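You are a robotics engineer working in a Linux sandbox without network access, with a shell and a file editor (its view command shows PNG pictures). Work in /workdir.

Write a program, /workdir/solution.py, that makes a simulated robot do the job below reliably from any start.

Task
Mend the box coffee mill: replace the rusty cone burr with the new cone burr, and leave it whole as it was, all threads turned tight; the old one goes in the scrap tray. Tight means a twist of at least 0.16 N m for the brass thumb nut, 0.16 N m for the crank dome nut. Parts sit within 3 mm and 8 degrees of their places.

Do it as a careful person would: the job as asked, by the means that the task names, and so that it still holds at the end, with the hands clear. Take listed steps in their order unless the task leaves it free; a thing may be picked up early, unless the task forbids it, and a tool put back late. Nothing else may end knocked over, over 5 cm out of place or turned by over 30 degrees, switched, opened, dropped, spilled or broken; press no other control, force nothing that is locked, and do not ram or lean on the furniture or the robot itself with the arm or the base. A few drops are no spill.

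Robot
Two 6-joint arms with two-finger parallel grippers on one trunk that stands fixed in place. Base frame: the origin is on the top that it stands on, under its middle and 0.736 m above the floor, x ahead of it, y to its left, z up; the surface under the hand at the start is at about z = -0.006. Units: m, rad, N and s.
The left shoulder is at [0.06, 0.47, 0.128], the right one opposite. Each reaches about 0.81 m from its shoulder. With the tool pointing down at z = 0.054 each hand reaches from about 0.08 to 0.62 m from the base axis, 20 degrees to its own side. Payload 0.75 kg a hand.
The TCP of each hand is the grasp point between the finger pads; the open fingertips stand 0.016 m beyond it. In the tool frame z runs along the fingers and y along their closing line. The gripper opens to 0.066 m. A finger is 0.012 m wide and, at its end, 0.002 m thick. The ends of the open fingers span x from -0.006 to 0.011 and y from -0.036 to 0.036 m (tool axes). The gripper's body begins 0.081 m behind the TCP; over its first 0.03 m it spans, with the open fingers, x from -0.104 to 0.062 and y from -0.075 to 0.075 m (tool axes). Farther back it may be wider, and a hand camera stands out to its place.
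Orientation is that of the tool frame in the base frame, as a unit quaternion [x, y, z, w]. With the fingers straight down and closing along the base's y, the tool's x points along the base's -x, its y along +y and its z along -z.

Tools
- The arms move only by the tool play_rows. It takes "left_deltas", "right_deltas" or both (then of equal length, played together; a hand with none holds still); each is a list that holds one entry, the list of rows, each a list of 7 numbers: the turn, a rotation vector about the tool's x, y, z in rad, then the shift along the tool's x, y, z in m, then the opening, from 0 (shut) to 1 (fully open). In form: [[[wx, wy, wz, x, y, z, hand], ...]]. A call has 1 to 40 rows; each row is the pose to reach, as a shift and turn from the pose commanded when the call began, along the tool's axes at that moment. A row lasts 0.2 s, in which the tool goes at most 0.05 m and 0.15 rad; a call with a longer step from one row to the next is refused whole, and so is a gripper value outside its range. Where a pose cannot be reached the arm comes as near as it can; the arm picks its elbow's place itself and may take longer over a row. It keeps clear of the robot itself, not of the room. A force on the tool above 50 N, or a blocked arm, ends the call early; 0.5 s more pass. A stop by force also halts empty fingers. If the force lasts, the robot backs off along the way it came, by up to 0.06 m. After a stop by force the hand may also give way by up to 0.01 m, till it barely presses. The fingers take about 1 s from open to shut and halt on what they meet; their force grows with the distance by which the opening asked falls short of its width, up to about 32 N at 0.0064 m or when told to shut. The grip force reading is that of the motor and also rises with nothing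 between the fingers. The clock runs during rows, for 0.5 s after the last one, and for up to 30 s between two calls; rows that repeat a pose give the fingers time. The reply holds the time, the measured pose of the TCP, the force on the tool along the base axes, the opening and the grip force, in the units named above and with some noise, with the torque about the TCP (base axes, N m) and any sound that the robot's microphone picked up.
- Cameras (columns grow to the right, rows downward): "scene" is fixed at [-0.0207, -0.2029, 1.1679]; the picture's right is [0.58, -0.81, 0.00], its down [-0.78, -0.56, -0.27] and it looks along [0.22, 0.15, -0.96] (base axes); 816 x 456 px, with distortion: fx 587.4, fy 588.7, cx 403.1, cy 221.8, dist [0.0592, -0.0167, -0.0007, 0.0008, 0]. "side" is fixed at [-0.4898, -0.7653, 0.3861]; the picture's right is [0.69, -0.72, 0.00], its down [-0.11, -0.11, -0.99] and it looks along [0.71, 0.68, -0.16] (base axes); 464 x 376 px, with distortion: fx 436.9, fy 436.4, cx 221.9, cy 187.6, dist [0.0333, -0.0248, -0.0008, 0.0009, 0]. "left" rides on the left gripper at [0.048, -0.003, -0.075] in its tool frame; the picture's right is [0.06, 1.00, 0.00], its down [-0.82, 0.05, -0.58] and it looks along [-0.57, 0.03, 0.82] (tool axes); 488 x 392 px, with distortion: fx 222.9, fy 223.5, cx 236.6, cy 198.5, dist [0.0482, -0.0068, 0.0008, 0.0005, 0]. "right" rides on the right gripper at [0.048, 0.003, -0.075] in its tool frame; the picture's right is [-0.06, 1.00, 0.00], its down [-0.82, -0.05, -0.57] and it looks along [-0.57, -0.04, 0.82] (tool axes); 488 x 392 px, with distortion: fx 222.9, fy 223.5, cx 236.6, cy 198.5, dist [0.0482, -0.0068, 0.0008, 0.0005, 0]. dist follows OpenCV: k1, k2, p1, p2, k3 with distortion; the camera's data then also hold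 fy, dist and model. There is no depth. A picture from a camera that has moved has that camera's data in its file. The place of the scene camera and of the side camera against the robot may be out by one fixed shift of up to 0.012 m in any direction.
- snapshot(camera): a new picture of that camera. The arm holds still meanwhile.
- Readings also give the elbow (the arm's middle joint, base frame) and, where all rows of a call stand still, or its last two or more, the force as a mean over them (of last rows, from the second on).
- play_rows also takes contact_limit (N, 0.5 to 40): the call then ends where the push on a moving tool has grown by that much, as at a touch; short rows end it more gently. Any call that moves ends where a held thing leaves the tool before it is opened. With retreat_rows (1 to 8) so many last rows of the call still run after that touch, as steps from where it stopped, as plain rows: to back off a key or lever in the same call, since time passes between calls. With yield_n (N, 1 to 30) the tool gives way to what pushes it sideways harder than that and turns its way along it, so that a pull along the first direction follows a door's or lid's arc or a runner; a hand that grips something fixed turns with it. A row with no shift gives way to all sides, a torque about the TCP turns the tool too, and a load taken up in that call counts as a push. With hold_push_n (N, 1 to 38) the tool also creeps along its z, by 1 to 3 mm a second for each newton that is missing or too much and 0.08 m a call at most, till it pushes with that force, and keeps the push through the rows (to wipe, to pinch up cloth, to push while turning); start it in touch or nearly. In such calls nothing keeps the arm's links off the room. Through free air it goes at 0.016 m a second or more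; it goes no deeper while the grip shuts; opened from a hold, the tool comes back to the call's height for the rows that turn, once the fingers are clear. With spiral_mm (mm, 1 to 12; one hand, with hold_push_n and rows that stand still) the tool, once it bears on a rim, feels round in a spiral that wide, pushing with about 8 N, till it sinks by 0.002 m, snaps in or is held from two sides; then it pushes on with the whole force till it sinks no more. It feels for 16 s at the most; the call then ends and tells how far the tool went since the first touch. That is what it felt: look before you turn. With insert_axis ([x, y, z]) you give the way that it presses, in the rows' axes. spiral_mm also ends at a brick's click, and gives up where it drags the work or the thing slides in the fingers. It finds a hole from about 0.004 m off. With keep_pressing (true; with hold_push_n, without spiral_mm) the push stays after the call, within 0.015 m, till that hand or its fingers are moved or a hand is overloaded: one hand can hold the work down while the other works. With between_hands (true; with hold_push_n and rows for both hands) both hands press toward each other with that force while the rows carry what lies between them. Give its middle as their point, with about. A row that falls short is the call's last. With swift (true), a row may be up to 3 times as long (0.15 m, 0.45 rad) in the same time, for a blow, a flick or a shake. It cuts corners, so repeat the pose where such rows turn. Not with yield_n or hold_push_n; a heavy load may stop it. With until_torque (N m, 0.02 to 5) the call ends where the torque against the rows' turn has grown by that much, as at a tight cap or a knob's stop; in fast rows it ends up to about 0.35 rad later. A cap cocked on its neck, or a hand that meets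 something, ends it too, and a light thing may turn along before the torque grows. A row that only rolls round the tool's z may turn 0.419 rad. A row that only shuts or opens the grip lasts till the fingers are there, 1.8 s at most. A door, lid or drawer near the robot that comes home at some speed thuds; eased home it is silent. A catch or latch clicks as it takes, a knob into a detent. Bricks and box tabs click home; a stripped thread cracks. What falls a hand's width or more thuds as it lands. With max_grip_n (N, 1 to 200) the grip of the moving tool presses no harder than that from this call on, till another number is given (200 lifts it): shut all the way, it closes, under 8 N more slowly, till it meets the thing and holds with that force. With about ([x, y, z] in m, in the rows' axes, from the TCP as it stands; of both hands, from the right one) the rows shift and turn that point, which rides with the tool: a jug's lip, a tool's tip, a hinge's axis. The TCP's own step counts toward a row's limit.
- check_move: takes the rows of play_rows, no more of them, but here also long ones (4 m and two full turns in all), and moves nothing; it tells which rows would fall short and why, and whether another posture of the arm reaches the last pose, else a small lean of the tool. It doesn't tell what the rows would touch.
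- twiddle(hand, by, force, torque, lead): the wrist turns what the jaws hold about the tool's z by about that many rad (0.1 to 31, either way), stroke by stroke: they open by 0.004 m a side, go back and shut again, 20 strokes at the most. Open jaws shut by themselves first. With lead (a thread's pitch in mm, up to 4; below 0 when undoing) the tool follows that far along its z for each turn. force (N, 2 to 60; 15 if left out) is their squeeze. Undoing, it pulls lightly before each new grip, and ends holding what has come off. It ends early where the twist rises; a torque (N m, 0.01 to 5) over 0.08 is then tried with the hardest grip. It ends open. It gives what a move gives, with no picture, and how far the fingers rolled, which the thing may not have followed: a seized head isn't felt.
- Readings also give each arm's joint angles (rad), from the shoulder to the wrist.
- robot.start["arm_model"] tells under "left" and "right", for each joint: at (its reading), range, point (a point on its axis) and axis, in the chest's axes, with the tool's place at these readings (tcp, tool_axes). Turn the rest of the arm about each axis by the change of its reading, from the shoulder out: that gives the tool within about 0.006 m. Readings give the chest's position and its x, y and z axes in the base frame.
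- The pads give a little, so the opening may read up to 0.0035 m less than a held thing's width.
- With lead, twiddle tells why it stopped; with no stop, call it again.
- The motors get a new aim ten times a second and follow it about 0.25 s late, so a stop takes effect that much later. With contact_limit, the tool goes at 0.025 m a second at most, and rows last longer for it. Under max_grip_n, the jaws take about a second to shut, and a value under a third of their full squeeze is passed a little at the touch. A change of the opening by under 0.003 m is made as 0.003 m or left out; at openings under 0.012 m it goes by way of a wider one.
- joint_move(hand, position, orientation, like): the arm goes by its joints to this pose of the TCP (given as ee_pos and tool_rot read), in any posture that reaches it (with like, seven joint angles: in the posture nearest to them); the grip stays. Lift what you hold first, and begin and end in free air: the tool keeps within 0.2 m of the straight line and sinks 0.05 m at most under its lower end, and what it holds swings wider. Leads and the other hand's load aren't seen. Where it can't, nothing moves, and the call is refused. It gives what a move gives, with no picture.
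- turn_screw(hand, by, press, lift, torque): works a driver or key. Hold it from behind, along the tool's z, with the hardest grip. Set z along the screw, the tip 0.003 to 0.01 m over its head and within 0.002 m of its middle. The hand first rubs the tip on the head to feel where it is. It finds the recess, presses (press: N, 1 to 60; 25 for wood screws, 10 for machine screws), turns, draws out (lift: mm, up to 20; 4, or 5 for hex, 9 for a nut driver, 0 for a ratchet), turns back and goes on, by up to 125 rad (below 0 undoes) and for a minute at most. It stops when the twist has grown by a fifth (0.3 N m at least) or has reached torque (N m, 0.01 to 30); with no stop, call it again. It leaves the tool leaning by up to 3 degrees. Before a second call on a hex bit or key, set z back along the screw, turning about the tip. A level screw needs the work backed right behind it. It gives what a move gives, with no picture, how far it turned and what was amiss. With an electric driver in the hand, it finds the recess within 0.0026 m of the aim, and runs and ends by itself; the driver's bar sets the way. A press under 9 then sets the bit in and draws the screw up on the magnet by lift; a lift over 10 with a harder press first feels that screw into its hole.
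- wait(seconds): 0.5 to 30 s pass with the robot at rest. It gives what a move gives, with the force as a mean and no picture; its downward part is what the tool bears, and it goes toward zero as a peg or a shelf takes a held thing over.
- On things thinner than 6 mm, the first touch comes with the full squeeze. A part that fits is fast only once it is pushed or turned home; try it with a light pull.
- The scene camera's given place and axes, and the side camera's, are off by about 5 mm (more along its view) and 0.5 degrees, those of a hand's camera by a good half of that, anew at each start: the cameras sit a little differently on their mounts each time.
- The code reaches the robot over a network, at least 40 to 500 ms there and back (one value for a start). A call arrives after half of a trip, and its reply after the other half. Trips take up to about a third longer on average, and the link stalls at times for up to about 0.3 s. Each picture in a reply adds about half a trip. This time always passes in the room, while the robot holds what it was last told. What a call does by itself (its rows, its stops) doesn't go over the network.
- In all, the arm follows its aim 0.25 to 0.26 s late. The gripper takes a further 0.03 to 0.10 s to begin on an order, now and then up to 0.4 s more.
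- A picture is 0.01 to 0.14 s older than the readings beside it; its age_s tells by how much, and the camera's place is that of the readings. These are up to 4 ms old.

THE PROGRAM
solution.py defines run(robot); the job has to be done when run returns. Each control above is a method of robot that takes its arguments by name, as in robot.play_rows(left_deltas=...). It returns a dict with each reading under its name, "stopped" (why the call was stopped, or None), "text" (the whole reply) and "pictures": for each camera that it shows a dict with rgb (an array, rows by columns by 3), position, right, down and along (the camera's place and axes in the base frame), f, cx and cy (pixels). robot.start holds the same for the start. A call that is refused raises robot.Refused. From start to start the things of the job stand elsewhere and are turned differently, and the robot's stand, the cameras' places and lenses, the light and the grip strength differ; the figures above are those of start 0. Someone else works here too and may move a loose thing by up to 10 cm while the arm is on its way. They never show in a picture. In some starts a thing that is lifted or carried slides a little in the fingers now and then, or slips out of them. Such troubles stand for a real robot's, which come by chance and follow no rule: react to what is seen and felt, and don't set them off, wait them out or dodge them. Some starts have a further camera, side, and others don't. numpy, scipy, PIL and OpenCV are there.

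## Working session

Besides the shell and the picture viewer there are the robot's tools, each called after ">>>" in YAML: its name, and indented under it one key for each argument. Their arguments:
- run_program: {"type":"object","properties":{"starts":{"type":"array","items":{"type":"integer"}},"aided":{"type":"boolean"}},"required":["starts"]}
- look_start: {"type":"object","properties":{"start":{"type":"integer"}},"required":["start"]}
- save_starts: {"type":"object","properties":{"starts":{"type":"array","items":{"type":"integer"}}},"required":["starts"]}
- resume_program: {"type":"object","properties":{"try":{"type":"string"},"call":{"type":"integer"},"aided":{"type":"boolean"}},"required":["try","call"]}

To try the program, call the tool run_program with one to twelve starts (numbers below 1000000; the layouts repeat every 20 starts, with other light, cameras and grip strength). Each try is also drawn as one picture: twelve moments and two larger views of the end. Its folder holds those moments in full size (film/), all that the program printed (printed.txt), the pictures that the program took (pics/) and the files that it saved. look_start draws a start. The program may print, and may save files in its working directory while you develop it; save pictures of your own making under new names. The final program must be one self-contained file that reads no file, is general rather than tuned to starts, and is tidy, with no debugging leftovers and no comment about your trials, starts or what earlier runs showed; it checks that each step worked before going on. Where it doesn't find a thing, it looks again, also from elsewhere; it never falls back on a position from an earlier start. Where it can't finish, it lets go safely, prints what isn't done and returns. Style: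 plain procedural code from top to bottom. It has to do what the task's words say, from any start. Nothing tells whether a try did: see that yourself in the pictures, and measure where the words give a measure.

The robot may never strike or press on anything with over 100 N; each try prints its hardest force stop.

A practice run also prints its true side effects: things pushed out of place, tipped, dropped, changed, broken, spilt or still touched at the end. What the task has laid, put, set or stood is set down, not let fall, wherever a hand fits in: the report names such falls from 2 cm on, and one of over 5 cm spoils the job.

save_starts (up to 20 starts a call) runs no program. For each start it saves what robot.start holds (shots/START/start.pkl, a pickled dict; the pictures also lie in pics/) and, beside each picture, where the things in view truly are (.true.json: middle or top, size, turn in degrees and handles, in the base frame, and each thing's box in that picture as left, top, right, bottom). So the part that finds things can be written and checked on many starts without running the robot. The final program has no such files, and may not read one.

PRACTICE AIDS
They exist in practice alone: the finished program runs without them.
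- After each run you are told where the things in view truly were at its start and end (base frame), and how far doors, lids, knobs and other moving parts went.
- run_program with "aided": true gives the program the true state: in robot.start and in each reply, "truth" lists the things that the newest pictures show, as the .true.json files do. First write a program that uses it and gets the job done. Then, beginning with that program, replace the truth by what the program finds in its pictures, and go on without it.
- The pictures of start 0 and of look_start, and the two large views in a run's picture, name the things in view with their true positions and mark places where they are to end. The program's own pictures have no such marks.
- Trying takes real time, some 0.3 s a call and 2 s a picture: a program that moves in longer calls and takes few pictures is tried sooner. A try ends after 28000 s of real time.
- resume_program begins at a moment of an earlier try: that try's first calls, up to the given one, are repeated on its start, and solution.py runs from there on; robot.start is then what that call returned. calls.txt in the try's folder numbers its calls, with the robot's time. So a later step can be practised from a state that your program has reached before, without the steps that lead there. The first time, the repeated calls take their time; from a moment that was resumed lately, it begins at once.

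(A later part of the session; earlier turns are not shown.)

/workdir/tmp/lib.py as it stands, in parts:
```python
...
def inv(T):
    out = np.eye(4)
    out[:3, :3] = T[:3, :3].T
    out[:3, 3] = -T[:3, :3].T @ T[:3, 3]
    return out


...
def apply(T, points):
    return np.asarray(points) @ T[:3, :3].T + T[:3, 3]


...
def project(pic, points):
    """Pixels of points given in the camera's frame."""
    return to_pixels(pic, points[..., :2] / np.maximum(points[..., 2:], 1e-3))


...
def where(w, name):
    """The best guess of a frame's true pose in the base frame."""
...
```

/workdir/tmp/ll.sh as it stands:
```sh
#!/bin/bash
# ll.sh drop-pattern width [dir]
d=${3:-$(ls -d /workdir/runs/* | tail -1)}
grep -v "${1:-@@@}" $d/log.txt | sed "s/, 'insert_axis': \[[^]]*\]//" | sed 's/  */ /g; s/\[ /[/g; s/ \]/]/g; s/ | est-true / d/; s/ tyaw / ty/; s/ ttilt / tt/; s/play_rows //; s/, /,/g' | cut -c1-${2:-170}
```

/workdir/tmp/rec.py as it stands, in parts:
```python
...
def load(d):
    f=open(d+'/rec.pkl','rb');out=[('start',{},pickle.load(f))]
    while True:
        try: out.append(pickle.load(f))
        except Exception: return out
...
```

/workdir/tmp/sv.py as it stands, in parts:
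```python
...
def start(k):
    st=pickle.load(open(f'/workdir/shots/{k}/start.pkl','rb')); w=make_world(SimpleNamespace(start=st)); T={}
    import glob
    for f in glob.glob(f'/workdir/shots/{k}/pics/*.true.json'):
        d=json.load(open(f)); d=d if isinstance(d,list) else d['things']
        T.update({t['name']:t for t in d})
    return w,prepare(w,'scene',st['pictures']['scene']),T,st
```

```bash
cd /workdir && cat src/80_work.py
```

```text
# ---------------------------------------------------------------- keeping an eye on things

LOOK_FROM = {"mill": 0.27, "tray": 0.17, "hopper": 0.19}  # heights of the hand that show large things whole
RESTS = {"new burr": [0.07], "rusty burr": [0.07], "hopper": [0.042], "crank": [0.01]}  # where parts may catch on the way down


def about_axis(part, degrees):
    """Round parts show no turn, so none is looked for."""
    return degrees if part in ("mill", "tray", "hopper", "crank") else 0


def see(w, pic, name, least=0.3):
    if w.parent[name] == "table":
        creep, jump = doubt(0, about_axis(name, 0.7), 1, 0), doubt(0, about_axis(name, 8), 8, 0)
    elif w.parent[name] in HANDS:
        creep, jump = doubt(0.2, about_axis(name, 0.3), 0.15, 0.15), doubt(6, about_axis(name, 4), 3, 3)
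    else:
        creep, jump = doubt(0, 0, 0, 0.7), doubt(6, about_axis(name, 5), 2, 4)
    return track(w, pic, name, creep, jump, least)


def look(w, hand, *names):
    """Measures things in a new picture from a hand; they must all be where they are thought to be."""
    pic = snapshot(w, hand)
    for name in names:
        if not see(w, pic, name):
            raise Trouble(f"the {name} is not where it was expected")


def watched(w, part):
    """What has to be measured to know where a part is."""
    return ["mill"] * (w.parent[part] == "mill") + [part] * (part not in w.seated)


def look_at(w, point, distance):
    """Takes a picture of a point from the hand and the side that suit it best."""
    views = [(hand, pointing_down(point, heading * DEG) @ pose((back, 0, -distance)))
             for hand in HANDS for heading in range(0, 360, 20) for back in (0.02, 0.4 * distance)]
    hand, T = min(views, key=lambda view: awkwardness(w, view[0], "ring burr", np.eye(4), view[1])
                  + 30 * np.linalg.norm(view[1][:2, 3] - point[:2]))
    if not w.arms[hand].holds:
        w.arms[hand].opening = 1.0
    travel(w, hand, T)
    return snapshot(w, hand)


def overview(w):
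    for hand in HANDS:
        if np.linalg.norm(where(w, hand)[:3, 3] - REST[hand][:3, 3]) > 0.04:
            travel(w, hand, REST[hand])
    pic = snapshot(w, "scene")
    map_table(w, pic)
    return pic


def search_pictures(w):
    """The view from above first, then the hands' views of the table all round."""
    yield overview(w)
    for x, y in [(0.22, -0.28), (0.1, -0.18), (0.36, -0.1), (0.36, 0.1), (0.1, 0.18), (0.28, 0.3)]:
        yield look_at(w, np.array([x, y, 0]), 0.31)


def measure_tray(w, pic):
    """Tries trays of several lengths and widths on a picture, and keeps the best."""
    def share(shape):
        w.shapes["tray"] = shape
        return match(w, pic, "tray").share

    w.shapes["tray"] = max((tray_shape(x / w.scale, y / w.scale)
                            for x in range(52, 62, 2) for y in range(41, 51, 2)), key=share)


def find(w, name):
    """Looks for a thing that stands on the table, and makes sure of it from close by."""
    w.parent.pop(name, None)
    region = (np.linalg.norm(GRID, axis=2) > 0.06) & (GRID[..., 0] > -0.4 * np.abs(GRID[..., 1]))
    for other in located(w):
        if name not in ("mill", "tray") and other != "tray":
            region &= np.linalg.norm(GRID - where(w, other)[:2, 3], axis=2) > 0.03
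    for pic in search_pictures(w):
        for merit, T in sightings(w, pic, name, region):
            L("sighting", name, f"{merit:.2f}", fmt(T))  #DEV
            if merit < 0.12:
                break
            closer = look_at(w, T[:3, 3], LOOK_FROM.get(name, 0.14))
            for _, again in sightings(w, closer, name, region & (np.linalg.norm(GRID - T[:2, 3], axis=2) < 0.13))[:2]:
                stand(w, name, again, doubt(0, about_axis(name, 3), 10, 0 if name == "mill" else 2))
                if name == "tray":
                    measure_tray(w, closer)
                if track(w, closer, name, np.zeros(6), np.zeros(6), 0.4):
                    see(w, pic, name)
                    return
                del w.parent[name]
    raise Trouble(f"the {name} is nowhere to be seen")


def survey(w):
    """Calibrates the cameras and the arms, and finds the mill, the tray and the new burr."""
    overview(w)
    for hand in HANDS:
        calibrate_camera(w, hand)
    find(w, "mill")
    for hand, side in zip(HANDS, (-1, 1)):
        for heading in side * np.array([0.5, 1.25, 2.0]):
            travel(w, hand, pointing_down(where(w, "mill")[:3, 3], heading) @ pose((0.04, 0, -0.26)))
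            see(w, snapshot(w, hand), "mill")
    for name in ("tray", "new burr"):
        find(w, name)
    overview(w)


# ---------------------------------------------------------------- taking and leaving parts

def offset(w, part):
    """Where a part is, from its seat."""
    return where(w, part)[:3, 3] - seat_of(w, part)[:3, 3]


def on_pin(w, part, margin=0.0):
    miss = offset(w, part)
    return np.hypot(*miss[:2]) < 0.012 and miss[2] < GRIPS[part].clear * w.scale + margin


def close_in(w, hand, T):
    """Brings the fingertips to about a millimetre from where they are with the tool at T."""
    for leeway in np.linspace(1, 2, 7) * MM:
        miss = apply(T, (0, 0, TIP)) - apply(where(w, hand), (0, 0, TIP))
        if miss[2] > 2 * leeway or miss[2] < -0.02:
            move(w, hand, raised(T, 0.015))
            move(w, hand, T, 0.006)
        elif max(np.hypot(*miss[:2]), -miss[2] / 1.5) > leeway or abs(yaw_of(inv(T) @ where(w, hand))) > 3 * DEG:
            nudge(w, hand, T, (0, 0, TIP), level=leeway * (2 if miss[2] > 0 else 1.5))
        else:
            return


def reach_for(w, hand, part, grasp):
    """Puts the open fingers round a part, looking at it on the way."""
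    w.arms[hand].opening = GRIPS[part].opening / FULL_OPENING
    travel(w, hand, raised(where(w, part) @ grasp, 0.08))
    look(w, hand, *watched(w, part))
    move(w, hand, raised(where(w, part) @ grasp, 0.035))
    look(w, hand, *watched(w, part))
    close_in(w, hand, where(w, part) @ grasp)
    look(w, hand, *watched(w, part))
    close_in(w, hand, where(w, part) @ grasp)


def take_hold(w, hand, part):
    if abs(grip(w, hand, 0) - GRIPS[part].width * w.scale) > 3 * MM:
        raise Trouble(f"the fingers did not close on the {part}")
    attach(w, part, hand, where(w, part), doubt(1, about_axis(part, 2), 1.5, 1))
    w.arms[hand].holds = part
    look(w, hand, part)


def let_go(w, hand, part, place):
    """Opens the fingers, draws back, and makes sure that the part stands."""
    at = where(w, part)
    grip(w, hand, GRIPS[part].opening)
    w.arms[hand].holds = None
    if place == "mill":
        attach(w, part, "mill", at, doubt(2, about_axis(part, 2), 1, 1))
    else:
        attach(w, part, "table", upright(at[:3, 3], yaw_of(at)), doubt(0, about_axis(part, 2), 2, 2))
    move(w, hand, raised(where(w, hand), 0.04), 0.012)
    look(w, hand, *watched(w, part))


def holding(w, part, T):
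    """The tool's pose that puts the held part at T."""
    return T @ inv(w.local[part])


def over_seat(w, part, height, turn):
    return holding(w, part, raised(seat_of(w, part), height) @ upright((0, 0, 0), turn))


def pushing(w, hand, force=3):
    return dict(hold_push_n=force, insert_axis=(-where(w, hand)[2, :3]).tolist())


def lift_off(w, hand, part):
    """Draws a part up off its pin in stages, and puts it back if the mill comes along."""
    turn, start = yaw_of(inv(seat_of(w, part)) @ where(w, part)), offset(w, part)[2]
    top = GRIPS[part].clear * w.scale + 0.008
    for _ in range(12):
        height = offset(w, part)[2]
        if height > top - 0.004:
            return
        move(w, hand, over_seat(w, part, min(height + 0.008 + 0.6 * (height - start), top + 0.004), turn), 0.006)
        pic, guess = snapshot(w, hand), imagined(w)
        track(guess, pic, "mill", doubt(2, 1, 3, 5), doubt(5, 3, 6, 10))
        if (seat_of(guess, part) - seat_of(w, part))[2, 3] > 4 * MM:
            move(w, hand, over_seat(w, part, start, turn), 0.004)
            let_go(w, hand, part, "mill")
            raise Trouble(f"the {part} sticks on the mill")
        see(w, pic, "mill")
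        see(w, pic, part)
    raise Trouble(f"the {part} does not come clear of the mill")


def set_down(w, hand, part, place):
    """Stands the held part on the table or in the tray."""
    _, goal = best_goal(w, hand, part, inv(w.local[part]), place)
    if goal is None:
        raise Trouble(f"there is no room for the {part}")
    travel(w, hand, holding(w, part, raised(goal, 0.09)))
    see(w, snapshot(w, hand), part)
    if place == "tray":
        look(w, hand, "tray")
        goal = upright(where(w, "tray")[:3, 3] + (0, 0, 3.5 * MM), yaw_of(goal))
    move(w, hand, holding(w, part, raised(goal, 0.02)))
    move(w, hand, holding(w, part, raised(goal, 3 * MM)), 0.006)
    in_place(w, hand, [(0, 0)] * 5, **pushing(w, hand))
    let_go(w, hand, part, place)


def line_up(w, hand, part, height, turn, within=0.7 * MM):
    """Brings a held part down to a height over its seat, and into line with it."""
    move(w, hand, over_seat(w, part, height, turn), 0.006)
    for _ in range(6):
        look(w, hand, "mill", part)
        miss = offset(w, part)
        askew = abs(wrap(yaw_of(inv(seat_of(w, part)) @ where(w, part)) - turn)) * 0.075 * (part == "hopper")
        if np.hypot(*miss[:2]) + askew / 2 < within:
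            return
        nudge(w, hand, over_seat(w, part, min(height, miss[2]), turn), w.local[part][:3, 3], level=2.5 * MM)


def work_down(w, hand, part, height, turn, twists):
    """Pushes a part lightly, steering and twisting it, until it has sunk under a height; gives its last turn."""
    for extra in twists:
        T = over_seat(w, part, offset(w, part)[2], turn + extra * DEG)
        if part == "new burr":
            move(w, hand, T, turn=0.04, **pushing(w, hand))
        else:
            nudge(w, hand, T, w.local[part][:3, 3], rows=3, **pushing(w, hand))
        look(w, hand, "mill", part)
        if offset(w, part)[2] < height:
            return yaw_of(inv(seat_of(w, part)) @ where(w, part))
    raise Trouble(f"the {part} does not go on")


def feel_for_pin(w, hand, part, height, turn):
    """Lets the hand feel round until the part has sunk under a height."""
    top = GRIPS[part].clear * w.scale
    for spiral in (3, 3, 4, 4, 5):
        in_place(w, hand, [(0, 0)] * 2, spiral_mm=spiral, **pushing(w, hand, 4))
        look(w, hand, "mill", part)
        miss = offset(w, part)
        if miss[2] > top - 2 * MM or np.hypot(*miss[:2]) > 4 * MM:
            move(w, hand, raised(where(w, hand), top + 0.02 - miss[2]))
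            line_up(w, hand, part, top + 4 * MM, turn)
        elif miss[2] > height:
            line_up(w, hand, part, miss[2] + 4 * MM, turn)
        else:
            return
    raise Trouble(f"the {part} does not go on")


def slide_on(w, hand, part):
    """Threads the held part over its pin and takes it down as far as it goes unturned."""
    turn = yaw_of(inv(seat_of(w, part)) @ best_goal(w, hand, part, inv(w.local[part]), "mill")[1])
    mm, top = MM * w.scale, GRIPS[part].clear * w.scale
    if part == "new burr":
        turn += 48 * DEG
    travel(w, hand, over_seat(w, part, top + 0.025, turn))
    look(w, hand, "mill", part)
    line_up(w, hand, part, top + 4 * MM, turn, (3 if part in ("hopper", "ring burr") else 0.8) * MM)
    if part in (*NUTS, "crank"):
        feel_for_pin(w, hand, part, 3 * MM if part == "crank" else top - 2 * MM, turn)
        return
    if part == "new burr":
        line_up(w, hand, part, 84 * mm, turn, 1.5 * MM)
        line_up(w, hand, part, 73 * mm, turn, MM)
        turn = work_down(w, hand, part, 64 * mm, turn, [*range(0, -100, -12), *range(-90, 1, 10), *range(-5, -100, -10)])
    elif part == "hopper":
        line_up(w, hand, part, 65 * mm, turn, 3 * MM)
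        line_up(w, hand, part, 46 * mm, turn)
        work_down(w, hand, part, 37 * mm, turn, [0, 0, 0.6, -0.6, 0, 1, -1, 0])
    line_up(w, hand, part, 18 * mm if part == "hopper" else 33 * mm, turn, 2 * MM)
    line_up(w, hand, part, 4 * mm, turn, MM)
    work_down(w, hand, part, 1.8 * MM, turn, [0, 0, 0])


# ---------------------------------------------------------------- nuts

SNUG, TIGHT = 0.08, 0.25  # N m
DROOP = pose((0, 0, MM), (0, 5 * DEG, 0))  # how the crank hangs while its nut is loose


def round_nut(w, part, grasp, sense):
    """The tool's pose at the start of a stroke; sense is 1 to do a nut up and -1 to undo it."""
    return upright(seat_of(w, part)[:3, 3], yaw_of(where(w, part))) @ grasp @ pose(turn=(0, 0, -sense * STROKE / 2))


def spin_nut(w, hand, part, grasp, sense, **options):
    """Gives a nut three quick strokes; tells whether a stop on torque cut them short."""
    close_in(w, hand, round_nut(w, part, grasp, sense))
    angles = np.linspace(0, sense * STROKE, 5)
    stroke = [(angle, 0) for angle in angles] + [(angle, GRIPS[part].opening) for angle in angles[::-1]]
    stiff = in_place(w, hand, stroke * 3, **options)
    if stiff:
        grip(w, hand, GRIPS[part].opening)
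    look(w, hand, "mill", part)
    return stiff


def wring_nut(w, hand, part, grasp, sense):
    """Turns a nut a little, in small steps; tells whether it is tight."""
    close_in(w, hand, round_nut(w, part, grasp, sense))
    grip(w, hand, 0)
    twists = [0]
    while len(twists) < 10 and np.mean(twists[-2:]) < TIGHT:
        in_place(w, hand, [(0.06 * sense, 0)])
        twists.append(w.arms[hand].twist)
    L("twists", np.array(twists) * 100)  #DEV
    grip(w, hand, GRIPS[part].opening)
    look(w, hand, "mill", part)
    return np.mean(twists[-2:]) >= TIGHT


def undo_nut(w, hand, part, grasp):
    """Turns a nut until it no longer rises."""
    attach(w, part, "mill", where(w, part), doubt(0, 0, 0, 1))
    wring_nut(w, hand, part, grasp, -1)
    if "crank" in w.seated:
        attach(w, "crank", "mill", seat_of(w, "crank") @ DROOP, doubt(3, 5, 1, 1))
    heights = [0, 0]
    for _ in range(18):
        spin_nut(w, hand, part, grasp, -1)
        heights.append(offset(w, part)[2])
        if heights[-1] > 3 * MM and heights[-1] - heights[-3] < 0.5 * MM:
            move(w, hand, raised(where(w, part) @ grasp, 0.015))
            close_in(w, hand, where(w, part) @ grasp)
            return
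    raise Trouble(f"the {part} does not come undone")


def do_up_nut(w, hand, part):
    """Runs the nut that the hand has set on its thread down, and tightens it."""
    grasp = ways_to_grip(w, part)[0]
    on_thread = raised(upright(seat_of(w, part)[:3, 3], heading_of(where(w, hand))), offset(w, part)[2])
    grip(w, hand, GRIPS[part].opening)
    w.arms[hand].holds = None
    attach(w, part, "mill", on_thread, doubt(0, 0, 0, 2))
    look(w, hand, "mill", part)
    for _ in range(30):
        if spin_nut(w, hand, part, grasp, 1, until_torque=SNUG) and offset(w, part)[2] < 1.5 * MM:
            if wring_nut(w, hand, part, grasp, 1):
                return
    raise Trouble(f"the {part} does not do up")
```

```bash
cd /workdir && cat dev/hooks.py build.sh tmp/sub.py tmp/lr.sh; cat dev/e15.py; ls runs | tail -12
```

```text
# ======================= DEV HOOKS
import os as _os, pickle as _pk, time as _tm, traceback as _tb
np.set_printoptions(suppress=True, linewidth=200, precision=1)
_D = SimpleNamespace(f=None, n=0, t=0, truth={}, w=None, pic=None, rec=None)
def L(*a):
    print(f"[{_D.n} {_D.t:.0f}s]", *a, file=_D.f, flush=True)
_NM = {"mill": "box coffee mill", "rusty burr": "rusty cone burr", "new burr": "new cone burr", "ring burr": "ring burr", "hopper": "bean hopper", "near thumb nut": "brass thumb nut", "far thumb nut": "brass thumb nut", "crank": "mill crank", "dome nut": "crank dome nut", "tray": "scrap tray"}
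_CE = {"mill": (0, 0, 94.2), "rusty burr": (0, 0, 15.5), "new burr": (0, 0, 15.5), "ring burr": (0, 0, 11), "hopper": (0, 0, 33.2), "near thumb nut": (0, 0, 7), "far thumb nut": (0, 0, 7), "crank": (45.5, 0, 19.5), "dome nut": (0, 0, 9.25), "tray": (0, 0, 13.5)}
def fmt(T):
    return f"{T[:3,3]*1000} yaw {yaw_of(T)/DEG:.1f} lean {T[:2,2]/DEG}" + (" FLIP" if T[2,2] < 0 else "")
def tru(w, name):
    c = _D.truth.get(_NM.get(name))
    if not c or name not in w.parent: return ""
    p = apply(where(w, name), np.array(_CE[name]) * MM * w.scale)
    t = min(c, key=lambda t: np.linalg.norm(t["centre"] - p))
    return f"| est-true {(p - t['centre'])*1000} tyaw {t['yaw']} ttilt {t['tilt']}"
class _Rob:
    def __init__(s, r):
        s.r = r; s.start = r.start; s.Refused = r.Refused; s.note(r.start)
    def note(s, rep):
        new = {}
        for t in rep.get("truth") or []: new.setdefault(t["name"], []).append(t)
        if new: _D.truth = new
        _D.t = rep.get("time_s", _D.t)
    def __getattr__(s, k):
        def call(**a):
            try: rep = getattr(s.r, k)(**a)
            except s.r.Refused as e:
                L("REFUSED", k, e); raise
            _D.n += 1; s.note(rep)
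            _pk.dump((k, a, {x: (y if x != "pictures" else {c: {**p, "rgb": cv2.imencode(".png", p["rgb"], [cv2.IMWRITE_PNG_COMPRESSION, 1])[1]} for c, p in y.items()}) for x, y in rep.items()}), _D.rec); _D.rec.flush()
            if k != "snapshot":
                h = a.get("hand") or ("right" if "right_deltas" in a else "left")
                ex = {x: y for x, y in rep.items() if y and not x.startswith(("left_", "right_", "chest", "stops so far", "time_s", "text", "truth", "pictures")) and "joints allow" not in x}
                rows = a.get(h + "_deltas", [[]])[0]
                L("  .", k, h[0], len(rows), np.array(rows[-1][:6]) * [57.3, 57.3, 57.3, 1e3, 1e3, 1e3] if rows else "", {x: y for x, y in a.items() if "deltas" not in x and x != "hand"} or "", "p", np.array(rep.get(h + "_ee_pos", [0])) * 1000, "F", rep.get(h + "_ft_force"), "Tz", rep.get(h + "_ft_torque", [0])[-1], "w", rep.get(h + "_gripper_width"), "q6", rep.get(h + "_joint angles", [0])[-1], "!" + str(ex)[:150] if ex else "")
            return rep
        return call
def _flush():
    pic = _D.pic
    if pic is None: return
    im = cv2.resize((255 * (pic["rgb"][..., ::-1] / 255.) ** .7).astype(np.uint8), None, fx=2, fy=2, interpolation=cv2.INTER_CUBIC)
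    for P, hit in pic.get("marks", [])[-4:]:
        for p, h in zip(project(pic, P), hit):
            cv2.circle(im, (int(p[0] * 2 + 1), int(p[1] * 2 + 1)), 1, (0, 255, 0) if h > .25 else (255, 0, 255), -1)
    cv2.imwrite(f"ov/{pic['n']:04d}_{pic['camera'][0]}.jpg", im, [cv2.IMWRITE_JPEG_QUALITY, 88]); _D.pic = None
_snapshot = snapshot
def snapshot(w, camera):
    _flush(); _D.w = w; pic = _snapshot(w, camera); pic["n"] = _D.n; _D.pic = pic
    _pk.dump({k: v for k, v in vars(w).items() if k not in ("robot", "room", "to_unknown", "to_tall")}, open(f"st/{_D.n:04d}.pkl", "wb"))
    return pic
def _tracked(w, pic, name, fits, jumped, ok):
    f = fits[int(jumped)]; st = f.update[2]
    rel = f"rel {twist(inv(seat_of(w, name)) @ upright((0, 0, 0), 0) @ where(w, name))[2]/DEG:.1f}d {offset(w, name) * 1000} tilt {tilt_of(where(w, name))/DEG:.1f}" if name in SEATS and "mill" in w.parent and np.hypot(*offset(w, name)[:2]) < 0.03 else fmt(where(w, name))
    L("see" if w is _D.w else "guess", pic["camera"][0], name, "OK" if ok else "NO", f"JUMP({fits[0].share:.2f})" * int(jumped), f"{f.share:.2f} chi {np.sqrt(st@np.linalg.solve(f.update[1], st)):.1f}", st * [57.3, 57.3, 57.3, 1e3, 1e3, 1e3] if jumped else "", rel, f"s {w.scale:.3f}" if name == "mill" else "", tru(w, name))
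def _wrap(name):
    fn = globals().get(name)
    if fn is None: return
    def g(w, *a, **k):
        L(">>", name, *[x for x in a if isinstance(x, (str, float, int))]); r = fn(w, *a, **k)
        if name == "calibrate_camera": L("<<", r)
        return r
    globals()[name] = g
for _n in "calibrate_camera survey find put_aside scrap fit_part screw_on find_again clear_hands take_hold undo_nut do_up_nut wring_nut feel_for_pin lift_off set_down slide_on work_down let_go recover".split(): _wrap(_n)
STEPS = [(a, globals()[b.__name__], c) for a, b, c in STEPS]
def load_world(robot, path):
    w = SimpleNamespace(**_pk.load(open(path, "rb"))); w.robot = robot
    m = _os.path.dirname(path) + "/map.pkl"
    if _os.path.exists(m): w.room, w.to_unknown, w.to_tall = _pk.load(open(m, "rb")); _pk.dump((w.room, w.to_unknown, w.to_tall), open("st/map.pkl", "wb"))
    _D.w = w; take_readings(w, robot.start); return w
_map_table = map_table
def map_table(w, pic):
    _map_table(w, pic); _pk.dump((w.room, w.to_unknown, w.to_tall), open("st/map.pkl", "wb"))
_run = run
def run(robot):
    _os.makedirs("ov", exist_ok=True); _os.makedirs("st", exist_ok=True); cv2.setNumThreads(1)
    _D.f = open("log.txt", "w"); _D.rec = open("rec.pkl", "wb"); _pk.dump(robot.start, _D.rec); t = _tm.time(); c = _tm.process_time()
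    try: _run(_Rob(robot))
    except Exception:
        L(_tb.format_exc()); print("CRASH", _tb.format_exc().splitlines()[-1])
    _flush(); L("real", _tm.time() - t, "cpu", _tm.process_time() - c)
def T_(name):
    return [(t["centre"], t["foot_top_z"], t["yaw"], t["tilt"]) for t in _D.truth.get(_NM[name], [])]
#!/bin/bash
# build.sh final | dev [experiment file]
cd /workdir
if [ "$1" = final ]; then cat src/*.py | grep -v '#DEV' > solution.py
else cat src/*.py $2 dev/hooks.py > solution.py; fi
python3 -m py_compile solution.py && wc -l solution.py
def sub(p,a,b,n=1):
    p=p if '/' in p else [f for f in __import__('glob').glob('/workdir/src/*.py') if p in f][0]
    s=open(p).read(); assert s.count(a)==n,(p,a,s.count(a)); open(p,'w').write(s.replace(a,b))
def put(name,text):
    "replace a whole top-level function"
    import re,glob
    for p in glob.glob('/workdir/src/*.py'):
        s=open(p).read(); m=re.search(r'^def %s\(.*?(?=^\S|\Z)'%name,s,re.S|re.M)
        if m:
            open(p,'w').write(s[:m.start()]+(text.strip('\n')+('\n\n\n' if name!='run' else '\n') if text else '')+s[m.end():]); return
    raise KeyError(name)
#!/bin/bash
# lr.sh run from to [drop] [width]
/workdir/tmp/ll.sh "${4:-@@@}" 400 /workdir/runs/$1 | awk -F'[][ ]' -v a=$2 -v b=$3 '$2>=a && $2<=b' | sed "s/^\[\([0-9]*\) [0-9]*s\]/\1/; s/see . //; s/ OK//; s/ lean \[-*0. -*0.\]//; s/'hold_push_n'/hp/; s/ q6 .[0-9.]*//; s/{'stopped': 'stopped in/{/; s/ (\(left\|right\) hand)//" | cut -c1-${5:-150}
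def run(robot):
    w = load_world(robot, "/workdir/runs/025_start4/st/0152.pkl"); h = "left"; part = "far thumb nut"
    look(w, h, "mill", part)
    do_up_nut(w, h, part, ways_to_grip(w, part)[0])
    for part in ("crank", "dome nut"): put_on(w, part)
    overview(w)
025_start4
026_start4
027_start0
027_start1
027_start2
027_start7
028_start0
028_start1
028_start2
028_start3
028_start5
028_start7
```

```bash
cd /workdir && for s in 0 2 3; do echo == $s; grep -n TROUBLE runs/028_start$s/log.txt | cut -c1-200 | head -4; done; tmp/lr.sh 028_start0 468 500 @@@ 190 | head -50; cat tmp/crop.py
```

```text
== 0
520:[376 859s] TROUBLE the new burr is not where it was expected ['attempt', 'fit_part', 'pick_up', 'reach_for', 'look']
669:[478 1028s] TROUBLE the hopper has slipped out of the fingers ['attempt', 'fit_part', 'slide_on', 'travel', 'play', 'send']
706:[507 1120s] TROUBLE the hopper is nowhere to be seen ['attempt', 'recover', 'find_again', 'find']
740:[533 1209s] TROUBLE the hopper is nowhere to be seen ['attempt', 'recover', 'find_again', 'find']
== 2
531:[390 865s] TROUBLE the new burr has slipped out of the fingers ['attempt', 'fit_part', 'slide_on', 'travel', 'play', 'send']
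714:[515 1055s] TROUBLE the hopper is not where it was expected ['attempt', 'fit_part', 'pick_up', 'reach_for', 'look']
750:[545 1154s] TROUBLE the hopper is nowhere to be seen ['attempt', 'recover', 'find_again', 'find']
783:[572 1241s] TROUBLE the hopper is nowhere to be seen ['attempt', 'recover', 'find_again', 'find']
== 3
595:[427 945s] TROUBLE stopped in row 18 (left hand): the force on the tool passed its limit at 70 N (the readings are from after the stop); the commanded pose is now the measured one ['attempt', 'fit
657:[469 1015s] TROUBLE the hopper does not go on ['attempt', 'fit_part', 'slide_on', 'work_down']
713:[507 1089s] TROUBLE the hopper has slipped out of the fingers ['attempt', 'fit_part', 'slide_on', 'travel', 'play', 'send']
744:[533 1160s] TROUBLE the hopper is nowhere to be seen ['attempt', 'recover', 'find_again', 'find']
468 plan hopper mill left cost 8.4 other 24.8 heading -88 lean 16 (array([1.9,-0.3,2.5,-0.4,0.9,0.6]),np.float64(0.0))
469 . l 25 [1.9 -24.1 90.6 216.1 -225.4 154.] p [40.4 229.7 148.9] F [0.2,-0.7,4.5] Tz 0.1 w 0.0196 
470 hopper 0.56 chi 2.5 [82.8 239.8 -7.6] yaw 0.1 d[-1.2 -1.2 -1.4] ty0.0 tt0
471 . l 2 [0.2 0.1 0.6 11.1 -7.1 45.4] p [45. 230.5 102.4] F [-1.5,0.4,4.7] Tz 0.1 w 0.0196 
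472 hopper 0.47 chi 0.9 [83.2 239.9 -7.4] yaw 0.1 d[-0.8 -1.1 -1.2] ty0.0 tt0
473 . l 1 [0.3 -0.1 0.4 4.4 -6.8 18.7] p [44.7 230.1 82.1] F [-1.4,0.3,3.7] Tz 0.07 w 0.0196 
474 . l 3 [0.3 0.6 -0. 4.5 -5.1 14.8] p [43.9 230.3 65.4] F [-1.2,-0.4,4.1] Tz 0.07 w 0.0196 
475 hopper 0.50 chi 1.3 [83.5 239.9 -7.1] yaw 0.1 d[-0.5 -1.1 -0.9] ty0.0 tt0
475 >> take_hold left hopper
476 . l 3 [0.2 -0.4 -0.1 -2.4 -0.2 -2.8] p [44.2 230.3 65.3] F [-1.4,-3.2,0.4] Tz 0.02 w 0.0042 
477 hopper 0.46 chi 3.5 [83.5 243.5 -6.8] yaw 5.3 lean [-0.1 -0.1] d[-0.6 -1.5 -0.6] ty5.0 tt0
477 >> slide_on left hopper
478 . l 24 [5.9 -6.7 38.1 -186.7 152.4 -154.8] p [48.8 231.8 184.4] F [-0.4,-1.0,0.4] Tz 0.0 w 0.0 !{ row 5: the held thing left the tool; the commanded pose is now the measured one','stoppe
478 TROUBLE the hopper has slipped out of the fingers ['attempt','fit_part','slide_on','travel','play','send']
478 >> recover hopper
478 >> clear_hands
479 . l 2 [0. 0. 0. 0. 0. 0.] p [48.8 231.8 184.4] F [-1.0,-0.7,0.4] Tz 0.01 w 0.014 
480 . l 23 [-2.2 23. -89.4 189. 235.1 -122.9] p [246.2 447.4 322.1] F [-3.7,-0.4,-7.0] Tz -0.01 w 0.014 
481 >> find_again mill
482 . l 24 [2.1 -4.5 100.7 82. -374.9 33.9] p [174.9 77.1 261.2] F [-1.9,9.9,-5.1] Tz 0.0 w 0.0658 
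483 mill 0.70 chi 0.9 [165.8 64.6 -5.3] yaw 7.8 s 1.061 d[-1.2 -0.4 0.6] ty-82.0 tt0
483 >> find_again hopper
484 . l 8 [-0.5 1.1 -19. 91.4 -4.5 81.8] p [190.9 163.1 185.2] F [-0.3,-2.1,3.4] Tz 0.02 w 0.0658 
485 hopper NO 0.00 chi 0.0 [195.4 94.6 -4.8] yaw -4.5 d[117.4 -185.4 10.4] ty3.0 tt60
485 >> find hopper
486 . l 21 [-0.4 4.4 -81.6 271.6 111. -129.5] p [249.6 447.4 320.3] F [5.6,-0.5,5.0] Tz -0.02 w 0.0658 
487 sighting hopper 0.14 [77.2 267.4 -4.8] yaw 3.6
488 . l 30 [4.6 -0.9 -38.2 184.7 -204.8 121.2] p [69.8 248.7 184.8] F [0.8,0.3,3.8] Tz 0.03 w 0.0658 
489 hopper NO 0.09 chi 0.2 [67.2 296. -4.8] yaw 26.0 d[-10.8 16. 10.4] ty3.0 tt60
489 hopper NO 0.02 chi 2.2 [130.3 143.9 -4.8] yaw -5.1 d[52.3 -136.1 10.4] ty3.0 tt60
489 sighting hopper 0.02 [120.7 722.4 -4.9] yaw 7.1
490 . l 30 [-4.6 0.2 38.2 -271.5 35.8 -130.1] p [249.1 447.3 316.9] F [1.3,-0.9,-5.7] Tz -0.02 w 0.0658 
491 . r 10 [-0.6 -0.6 -40.1 34.9 152.4 6.5] p [207. -291.3 310.9] F [-3.7,-4.2,-5.4] Tz 0.05 w 0.0661 
492 sighting hopper 0.01 [575.7 73.6 -4.9] yaw 41.6
493 . r 10 [-0.8 0.1 -40.2 29.1 141.4 0.3] p [98. -199.1 309.1] F [-0.4,-5.5,-6.3] Tz 0.01 w 0.0661 
494 sighting hopper 0.23 [78.3 276.4 -4.9] yaw 6.3
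495 . r 20 [1.1 1. 80.8 213.7 -185.2 -12.3] p [240.4 -442.9 320.6] F [4.6,1.4,4.5] Tz -0.04 w 0.0661 
496 . l 30 [4.7 -0.1 -38.1 185.8 -196.6 119.6] p [70.3 257.8 186.] F [-0.5,-3.2,3.9] Tz 0.02 w 0.0658 
497 hopper NO 0.10 chi 0.1 [66.7 297. -4.8] yaw 26.8 d[-11.3 17. 10.4] ty3.0 tt60
497 sighting hopper 0.01 [149.6 1.8 -4.8] yaw 3.0
498 . l 30 [-4.7 0.1 38.1 -264.8 29.5 -128.5] p [248. 447.6 318.9] F [-2.3,0.2,-7.0] Tz 0.01 w 0.0658 
499 . r 17 [-0.8 -0.7 -20.5 3. 303.5 9.] p [245.4 -141.6 306.5] F [-4.3,-7.7,-5.7] Tz 0.03 w 0.0661 
500 sighting hopper 0.01 [360.2 -374. -4.9] yaw 100.7
import sys,cv2,numpy as np; sys.path.insert(0,'/workdir/tmp'); import rec
# crop.py cols size  dir:n:x,y,w[:o] ...
cols,S=int(sys.argv[1]),int(sys.argv[2]); ims=[]; R={}
for a in sys.argv[3:]:
    p=a.split(':'); d='/workdir/runs/'+p[0]; n=int(p[1]); x,y,w=map(int,p[2].split(','))
    if len(p)>3:
        import glob; im=cv2.imread(glob.glob(f'{d}/ov/{n:04d}_*')[0])[2*y:2*(y+w),2*x:2*(x+w)]
    else:
        if d not in R: R[d]=rec.load(d)
        im=(255*(rec.pic(R[d],n)[1]['rgb'][y:y+w,x:x+w,::-1]/255.)**.7).astype(np.uint8)
    im=cv2.resize(im,(S,S),interpolation=cv2.INTER_CUBIC); cv2.putText(im,str(n),(4,14),0,0.5,(0,255,255),1); ims.append(im)
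while len(ims)%cols: ims.append(ims[0]*0)
cv2.imwrite('/workdir/tmp/m.jpg',np.vstack([np.hstack(ims[i:i+cols]) for i in range(0,len(ims),cols)]))
```

```bash
cd /workdir && ls runs/028_start2/ov | awk '$1>="0511"' | head -14 | tr '\n' ' '; echo; ls runs/028_start3/ov | awk '$1>="0505"' | head -12| tr '\n' ' '; python3 tmp/crop.py 3 392 028_start0:489:48,0,392 028_start0:487:60,60,392 028_start0:477:48,0,392 028_start2:515:48,0,392 028_start2:513:48,0,392 028_start0:494:48,0,392
```

```text
0511_s.jpg 0513_l.jpg 0515_l.jpg 0517_s.jpg 0519_r.jpg 0522_l.jpg 0524_s.jpg 0526_r.jpg 0529_l.jpg 0532_r.jpg 0535_l.jpg 0538_r.jpg 0541_l.jpg 0543_l.jpg 
0506_l.jpg 0510_s.jpg 0512_l.jpg 0514_l.jpg 0516_s.jpg 0518_r.jpg 0520_r.jpg 0523_l.jpg 0526_r.jpg 0529_l.jpg 0531_l.jpg 0533_l.jpg 
```

View /workdir/tmp/m.jpg

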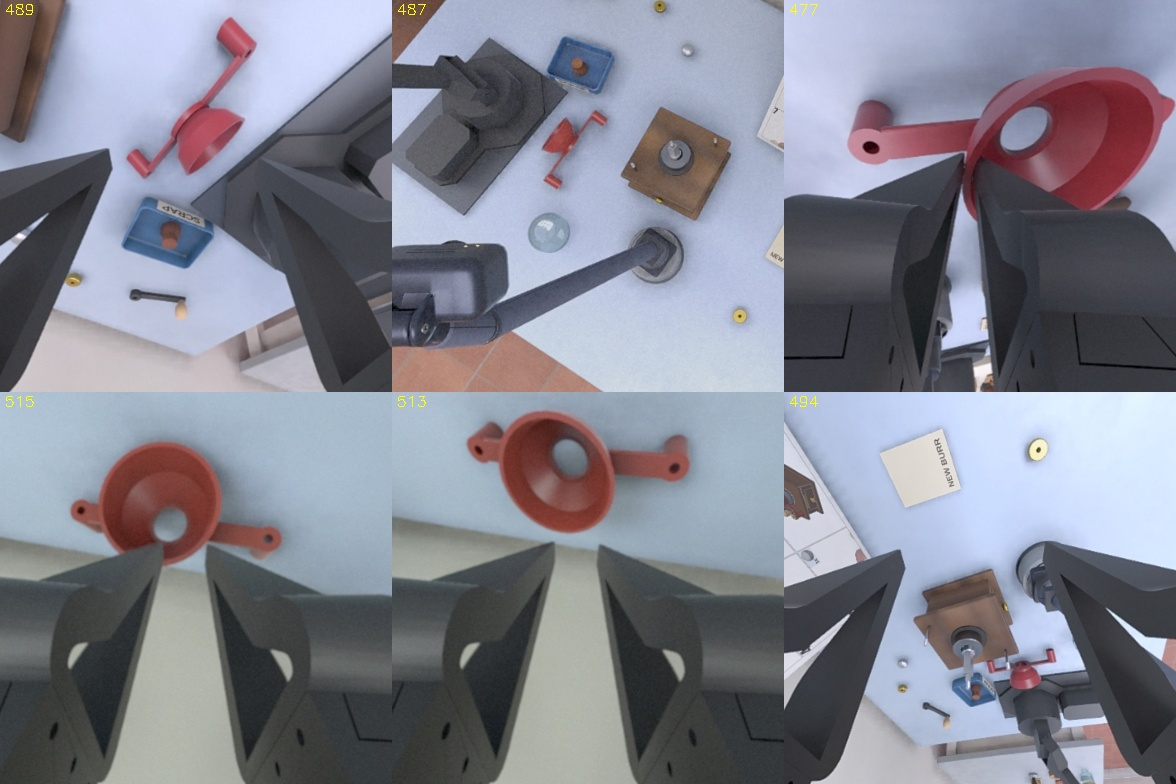

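```bash
cd /workdir && args=""; for s in 0 1 2 3 5 7; do n=$(grep -m1 -B1 ">> take_hold .* new burr" runs/028_start$s/log.txt | tail -1 | sed 's/^\[\([0-9]*\).*/\1/'); python3 - <<E
import sys,glob,pickle,numpy as np
from types import SimpleNamespace
sys.path.insert(0,'/workdir/tmp')
import lib,rec
d='/workdir/runs/028_start$s'
ns=sorted(int(f[-10:-6]) for f in glob.glob(d+'/ov/*.jpg'))
b=[x for x in ns if x<=$n][-2:]+[x for x in ns if x>$n][:1]
R=rec.load(d)
for n in b:
    w=SimpleNamespace(**pickle.load(open(f'{d}/st/{n:04d}.pkl','rb')))
    cam,p=rec.pic(R,n)
    uv=lib.project(p,lib.apply(lib.inv(lib.where(w,cam+' camera'))@lib.where(w,'new burr'),np.array([0,0,0.025])))
    print(f'028_start$s:{n}:{int(uv[0]-40)},{int(uv[1]-40)},80',end=' ')
E
done > tmp/args.txt; python3 tmp/crop.py 6 200 $(cat tmp/args.txt); python3 - <<E
import json,glob,pickle
t=[]
for f in sorted(glob.glob('/workdir/shots/*/pics/*scene.true.json')):
    j=json.load(open(f)); j=j if isinstance(j,list) else j.get('things',j)
    t+=[x.get('tilt') for x in j if x['name']=='new cone burr']
print(len(t),set(t))
s=pickle.load(open('/workdir/shots/0/start.pkl','rb')); print(s['arm_model']['right']['range'])
E
```

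```text
40 {0}
[[-3.05433, 3.05433], [-1.81514, 1.22173], [0.0, 0.0], [0.03491, 3.10669], [-3.05433, 3.05433], [-1.8326, 2.19911], [-3.05433, 3.05433]]
```

View /workdir/tmp/m.jpg

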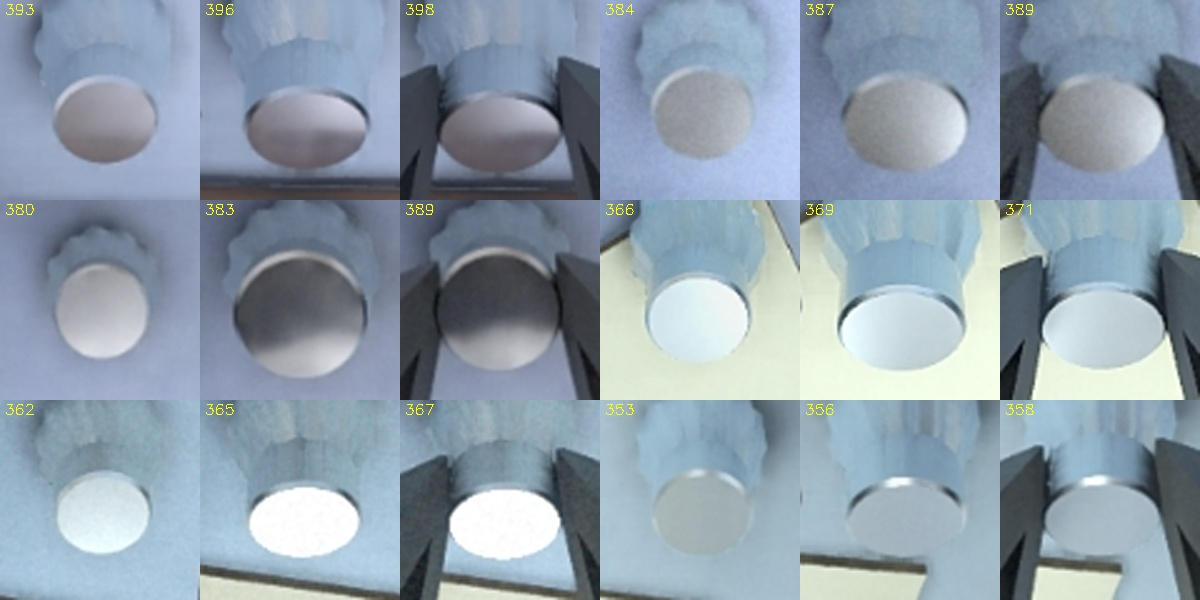

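```bash
cd /workdir && for r in 028_start0 028_start1 028_start2 028_start3 028_start5 028_start7; do echo == $r $(grep "plan new burr" runs/$r/log.txt | sed 's/.*mill \([a-z]*\).*lean \([0-9]*\).*/\1 \2/'); awk '/>> work_down .* new burr/{f=1;printf "\n WD "} />> (let_go|recover)/{f=0} f&&/see . new burr/{match($0,/rel [^\]]*\]/); printf "%s;", substr($0,RSTART+4,RLENGTH-4)}' runs/$r/log.txt | tr -s ' ' | sed 's/\.[0-9]d//g; s/\[ */[/g; s/ *\]/]/g' | cut -c1-420; echo; done
```

```text
== 028_start0 left 10 right 20

 WD 48 [-0.3 1.8 75.];36 [0.7 -0.2 74.7];24 [-0.6 -0.6 74.4];12 [-1.7 0.3 74.4];-0 [0.1 -0.2 64.3];0 [-0.1 -0.4 34.7];-0 [0. -0.4 3.1];
 WD -0 [-0.1 -0.7 1.8];-0 [0.1 -0.7 0.2];

== 028_start1 right 10 right 0 right 0 left 20 left 20

 WD 2 [1.3 0.7 77.2];-8 [-0.4 -0.2 70.3];-18 [-0.5 -0.1 65.6];-18 [-0.2 0.5 40.3];-17 [2.8 3.6 4.8];-17 [1.4 3.7 2.8];-18 [0.5 3.4 4.5];-18 [-0.3 0.5 3.9];
 WD -18 [-0.2 0.5 3.9];-18 [-0.1 0.4 4.];-18 [-0.1 0.5 4.];
 WD 17 [-0.2 0.1 74.6];6 [0.3 0.1 73.1];-6 [0.5 0.4 72.4];-17 [1.2 0.7 72.7];-29 [2. 0.6 73.6];-41 [1.7 1.6 73.5];-53 [1.7 1.3 73.5];-66 [1.1 1. 73.2];-78 [0.8 3.4 75.5];-71 [0.4 2.9 77.6];-62 [-1.2 2.1 72.9];-51 [0. 2.6 73.3];-41 [-1.1 2.2 73.6];-31 [-1.2 3.1 73.5];-22 [-1. 3.3 73.6];-12 [2.6 3. 73.6];-2 [1.7 2.8 73.4];8 [1.2 2.7 73.2];18 [1.2 3. 75.5];12 [1.1 2.4 73.1];2 [0.8 0.2 73.];-7 [-0.1 -0.1 70.2];-15 [0.1 0
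 WD -15 [-0. 0.2 9.5];-15 [0.2 -0.1 9.4];-15 [-0.1 -0. 9.5];
 WD 18 [-0.4 -0.3 74.3];5 [1.2 1.7 73.3];-5 [2.1 1.3 73.4];-18 [2.8 1.4 73.5];-29 [-1.2 3.1 74.2];-41 [-0.1 2.5 73.6];-53 [0.3 2.6 73.5];-66 [0.4 3.5 73.6];-78 [0.6 2.6 74.];-72 [0.2 2.4 73.1];-61 [-0. 2.5 73.];-51 [0.1 2.3 73.3];-42 [-0.2 2.7 73.6];-31 [-0.9 3.2 73.6];-21 [3.6 1.5 77.1];-12 [1.9 1.7 73.6];-1 [0. 1.8 73.4];7 [-0.5 2. 73.3];18 [1.6 3.2 76.1];13 [1.6 2.5 75.2];3 [0.8 2.2 73.2];-6 [2. 2.4 73.4];-16 [-0.
 WD 77 [-0.1 -0.6 74.9];71 [-0.7 0.3 67.];72 [0. -0.4 59.8];74 [-0.4 -0.5 27.4];
 WD 71 [-0.6 0.4 24.9];70 [-0.6 0.3 24.7];71 [-0.4 0.2 25.1];
 WD 93 [0.3 -0.2 77.1];80 [-0.4 0.7 69.7];70 [-0.3 0.4 63.5];69 [0.1 -0.2 38.4];70 [0.1 -0.3 3.1];
 WD 70 [0. -0.2 -0.5];

== 028_start2 right 10 right 10

 WD -42 [-0.1 -0.2 70.6];-53 [-1.2 -0. 65.2];-65 [1.6 2.9 65.7];-78 [0.6 2.6 66.2];-90 [1.8 1.7 65.3];-101 [0.2 2.9 65.3];-113 [0.2 1.7 65.];-126 [0.8 2.1 65.];-137 [0.5 0.5 64.1];-132 [-0.4 -0.1 64.8];-122 [0. 0.6 64.8];-111 [0.6 3.4 70.4];-101 [-0.3 1.3 64.8];-92 [-0.8 1. 64.7];-81 [0.4 3.4 65.1];-71 [3.3 3.9 65.6];-61 [-0.1 1.2 62.2];-52 [-0.2 0.9 63.8];-41 [-0.4 0.8 64.6];-46 [1.3 2.3 70.2];-56 [-0.2 0.8 63.1];-6
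 WD -66 [0.3 0.2 4.7];-67 [0.3 0.1 4.6];-67 [-0. 0.1 1.7];

== 028_start3 right 20

 WD 32 [0.1 -0.2 71.7];21 [0.2 -1. 71.2];9 [-0.6 -0.8 71.1];-2 [-0.9 -0.1 71.1];-14 [-0.2 -0.5 61.6];-15 [-0.4 -1.2 33.9];-14 [-0.3 -0.2 1.9];
 WD -15 [-0.2 -0.2 0.2];

== 028_start5 right 20

 WD -11 [-0.7 -0.3 68.];-23 [0.7 -0.1 67.2];-36 [0.6 1.2 67.2];-48 [0.4 2.6 67.2];-59 [1.2 3.1 67.2];-72 [1.4 3.1 67.3];-83 [2.4 2.6 67.1];-96 [-1.5 2.7 67.1];-107 [-0.1 2.3 67.];-102 [-0.7 0.8 67.3];-92 [-0.9 0.3 66.8];-82 [1. 1.2 66.7];-71 [0.1 0.1 64.3];-63 [-0.2 0.5 59.1];-63 [-0.5 2.8 44.3];-63 [-0.1 1.6 38.2];-63 [0.2 -0.4 3.3];
 WD -63 [0.3 -0.4 3.3];-63 [-0.7 0.9 -1.9];

== 028_start7 right 20 right 20

 WD -162 [1.1 -0.4 70.3];-174 [0.4 -0.7 66.8];174 [0.2 2.8 66.8];161 [0.7 2.9 68.];150 [1.3 2.7 66.9];137 [2.1 2.2 67.4];126 [3. 2.2 66.9];114 [0. 0.3 63.6];106 [0.3 0.7 58.9];106 [-1. 1. 37.1];105 [-0.6 0.5 4.3];
 WD 106 [-0.3 0.2 4.7];106 [-0.1 0.2 4.5];106 [-0.2 0.2 4.5];
 WD -176 [-0. 0.1 69.8];171 [-0.5 -0.3 66.8];158 [0.3 2.5 67.9];147 [1.3 3.2 66.8];134 [2. 1.7 66.9];123 [2.4 0.7 66.8];111 [-0.4 2.6 67.3];100 [0.4 0.4 62.1];90 [-0. 0.6 58.5];90 [-0.1 0.6 42.2];90 [-0.3 0.6 9.1];
 WD 90 [-0.2 0.1 7.];90 [-0.4 0. 2.9];90 [-0.4 -0.1 0.1];
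```

```bash
cd /workdir && for r in 028_start1 028_start5 028_start7 027_start0 027_start2 026_start4; do echo == $r; awk '/>> (do_up_nut|undo_nut)/{printf "\n%s %s %s: ", $4,$5,$6} /twists/{sub(/.*twists/,""); printf "%s",$0}' runs/$r/log.txt | tr -s ' ' | sed 's/\.[0-9]*//g' | cut -c1-330; echo; done
```

```text
== 028_start1

undo_nut right dome: [ 0 -13 -9 -7 -7 -6 1 -6 -5 -2]
undo_nut left near: [ 0 -3 -6 -1 -1 -5 -6 -3 -2 -5 ]
undo_nut right far: [ 0 -2 -4 -10 -4 -8 -4 -7 -4 -5 ]
do_up_nut left near: [ 0 27 26]
do_up_nut right far: [ 0 11 10 16 14 12 15 18 7 11] [ 0 11 14 15 16 16 21 18 18 21 ] [ 0 21 20 19 21 23 23 21 26 24 ]
do_up_nut right dome: [ 0 48 54 ]

== 028_start5

undo_nut left dome: [ 0 -16 -8 -8 -5 -5 -5 -5 -5 -4]
undo_nut left near: [ 0 -1 -4 -5 -7 -9 -7 -3 -5 -1]
undo_nut right far: [ 0 -5 -1 -4 -1 -3 -1 0 -4 -1]
do_up_nut left near: [ 0 15 17 19 24 27 ]
do_up_nut right far: [0 3 5 6 5 3 3 5 9 8 ] [0 1 4 3 4 2 9 7 4 5] [ 0 5 6 7 6 10 10 10 8 8] [ 0 14 15 16 21 19 20 17 19 22 ] [ 0 20 22 27]
do_up_nut left dome: [ 0 16 21 30]

== 028_start7

undo_nut right dome: [ 0 -17 -12 -7 -5 -7 -5 -4 -5 -6]
undo_nut left near: [ 0 -0 -4 -2 -2 -0 -3 -0 -2 0]
undo_nut right far: [ 0 -4 -1 -0 -2 -3 -4 -0 -2 -3 ]
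do_up_nut left near: [ 0 31 33]
do_up_nut right far: [ 0 12 14 18 16 16 20 20 19 23] [ 0 19 23 20 27 28]
do_up_nut right dome: 
undo_nut left dome: [ 0 -38 -34 -27 -22 -19 -6 -12 -33 -41 ]
do_up_nut left dome: [ 0 25 29]

== 027_start0

undo_nut left dome: [ 0 -14 -14 -6 -2 -2 -3 -3 -4 -3]

== 027_start2

undo_nut right dome: [ 0 -11 -11 -6 -8 -6 -4 1 -6 -6 ]
undo_nut left near: [ 0 -9 -6 -0 1 0 -3 0 1 -0]
undo_nut right far: [ 0 -6 -4 -2 -6 -2 -4 -3 -1 -6 ]

== 026_start4

do_up_nut left far: 
```

```bash
cd /workdir && cat tmp/hull.py; cat tmp/sv.py | head -40; export OMP_NUM_THREADS=1; cd tmp && cat ../src/*.py > lib.py && time python3 hull.py
```

```text
from sv import *
ims=[]
for k in range(20):
    w,pic,T,st=start(k)
    bare=bare_table(w,pic)[0]
    hull=cv2.convexHull(np.argwhere(bare)[:,::-1].astype(np.int32))
    P=apply(inv(where(w,pic['camera'])),np.dstack([GRID,np.zeros(GRID.shape[:2])])); im=cv2.remap(pic['rgb'],project(pic,P).astype(np.float32),None,1)
    im[bare]=(255,255,200); cv2.polylines(im,[hull],True,(255,0,0),3)
    for x in (0,.2,.4,.6): im[cell_of(np.array([x,0]))[0]+np.arange(2),::6]=0
    im=cv2.resize(im[::-1,::-1,::-1],None,fx=.45,fy=.45,interpolation=cv2.INTER_AREA); cv2.putText(im,str(k),(4,14),0,.5,(0,0,255),1); ims.append(im)
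    print(k,[(n,t['centre'],t['size']) for n,t in T.items() if n in('succulent',)], [n for n in T if n not in ('new cone burr', 'ring burr', 'bean hopper', 'mill crank', 'brass thumb nut', 'crank dome nut', 'rusty cone burr', 'scrap', 'box coffee mill', 'box mill drawer', 'water flask', 'scrap tray', 'burr card', 'coffee mill leaflet')])
cv2.imwrite('m.jpg',np.vstack([np.hstack(ims[i:i+4]) for i in range(0,20,4)]))
import pickle,json,lib
from lib import *
np.set_printoptions(suppress=True,precision=1,linewidth=200)
def start(k):
    st=pickle.load(open(f'/workdir/shots/{k}/start.pkl','rb')); w=make_world(SimpleNamespace(start=st)); T={}
    import glob
    for f in glob.glob(f'/workdir/shots/{k}/pics/*.true.json'):
        d=json.load(open(f)); d=d if isinstance(d,list) else d['things']
        T.update({t['name']:t for t in d})
    return w,prepare(w,'scene',st['pictures']['scene']),T,st
0 [] []
1 [] []
2 [] []
3 [('succulent', [0.549, -0.738, 0.386], [0.082, 0.082, 0.1])] ['succulent']
4 [] []
5 [] []
6 [] []
7 [] []
8 [] []
9 [] []
10 [] []
11 [] []
12 [] []
13 [] []
14 [] []
15 [] []
16 [] []
17 [] []
18 [] []
19 [] []
real	0m1.854s
user	0m1.734s
sys	0m0.164s
```

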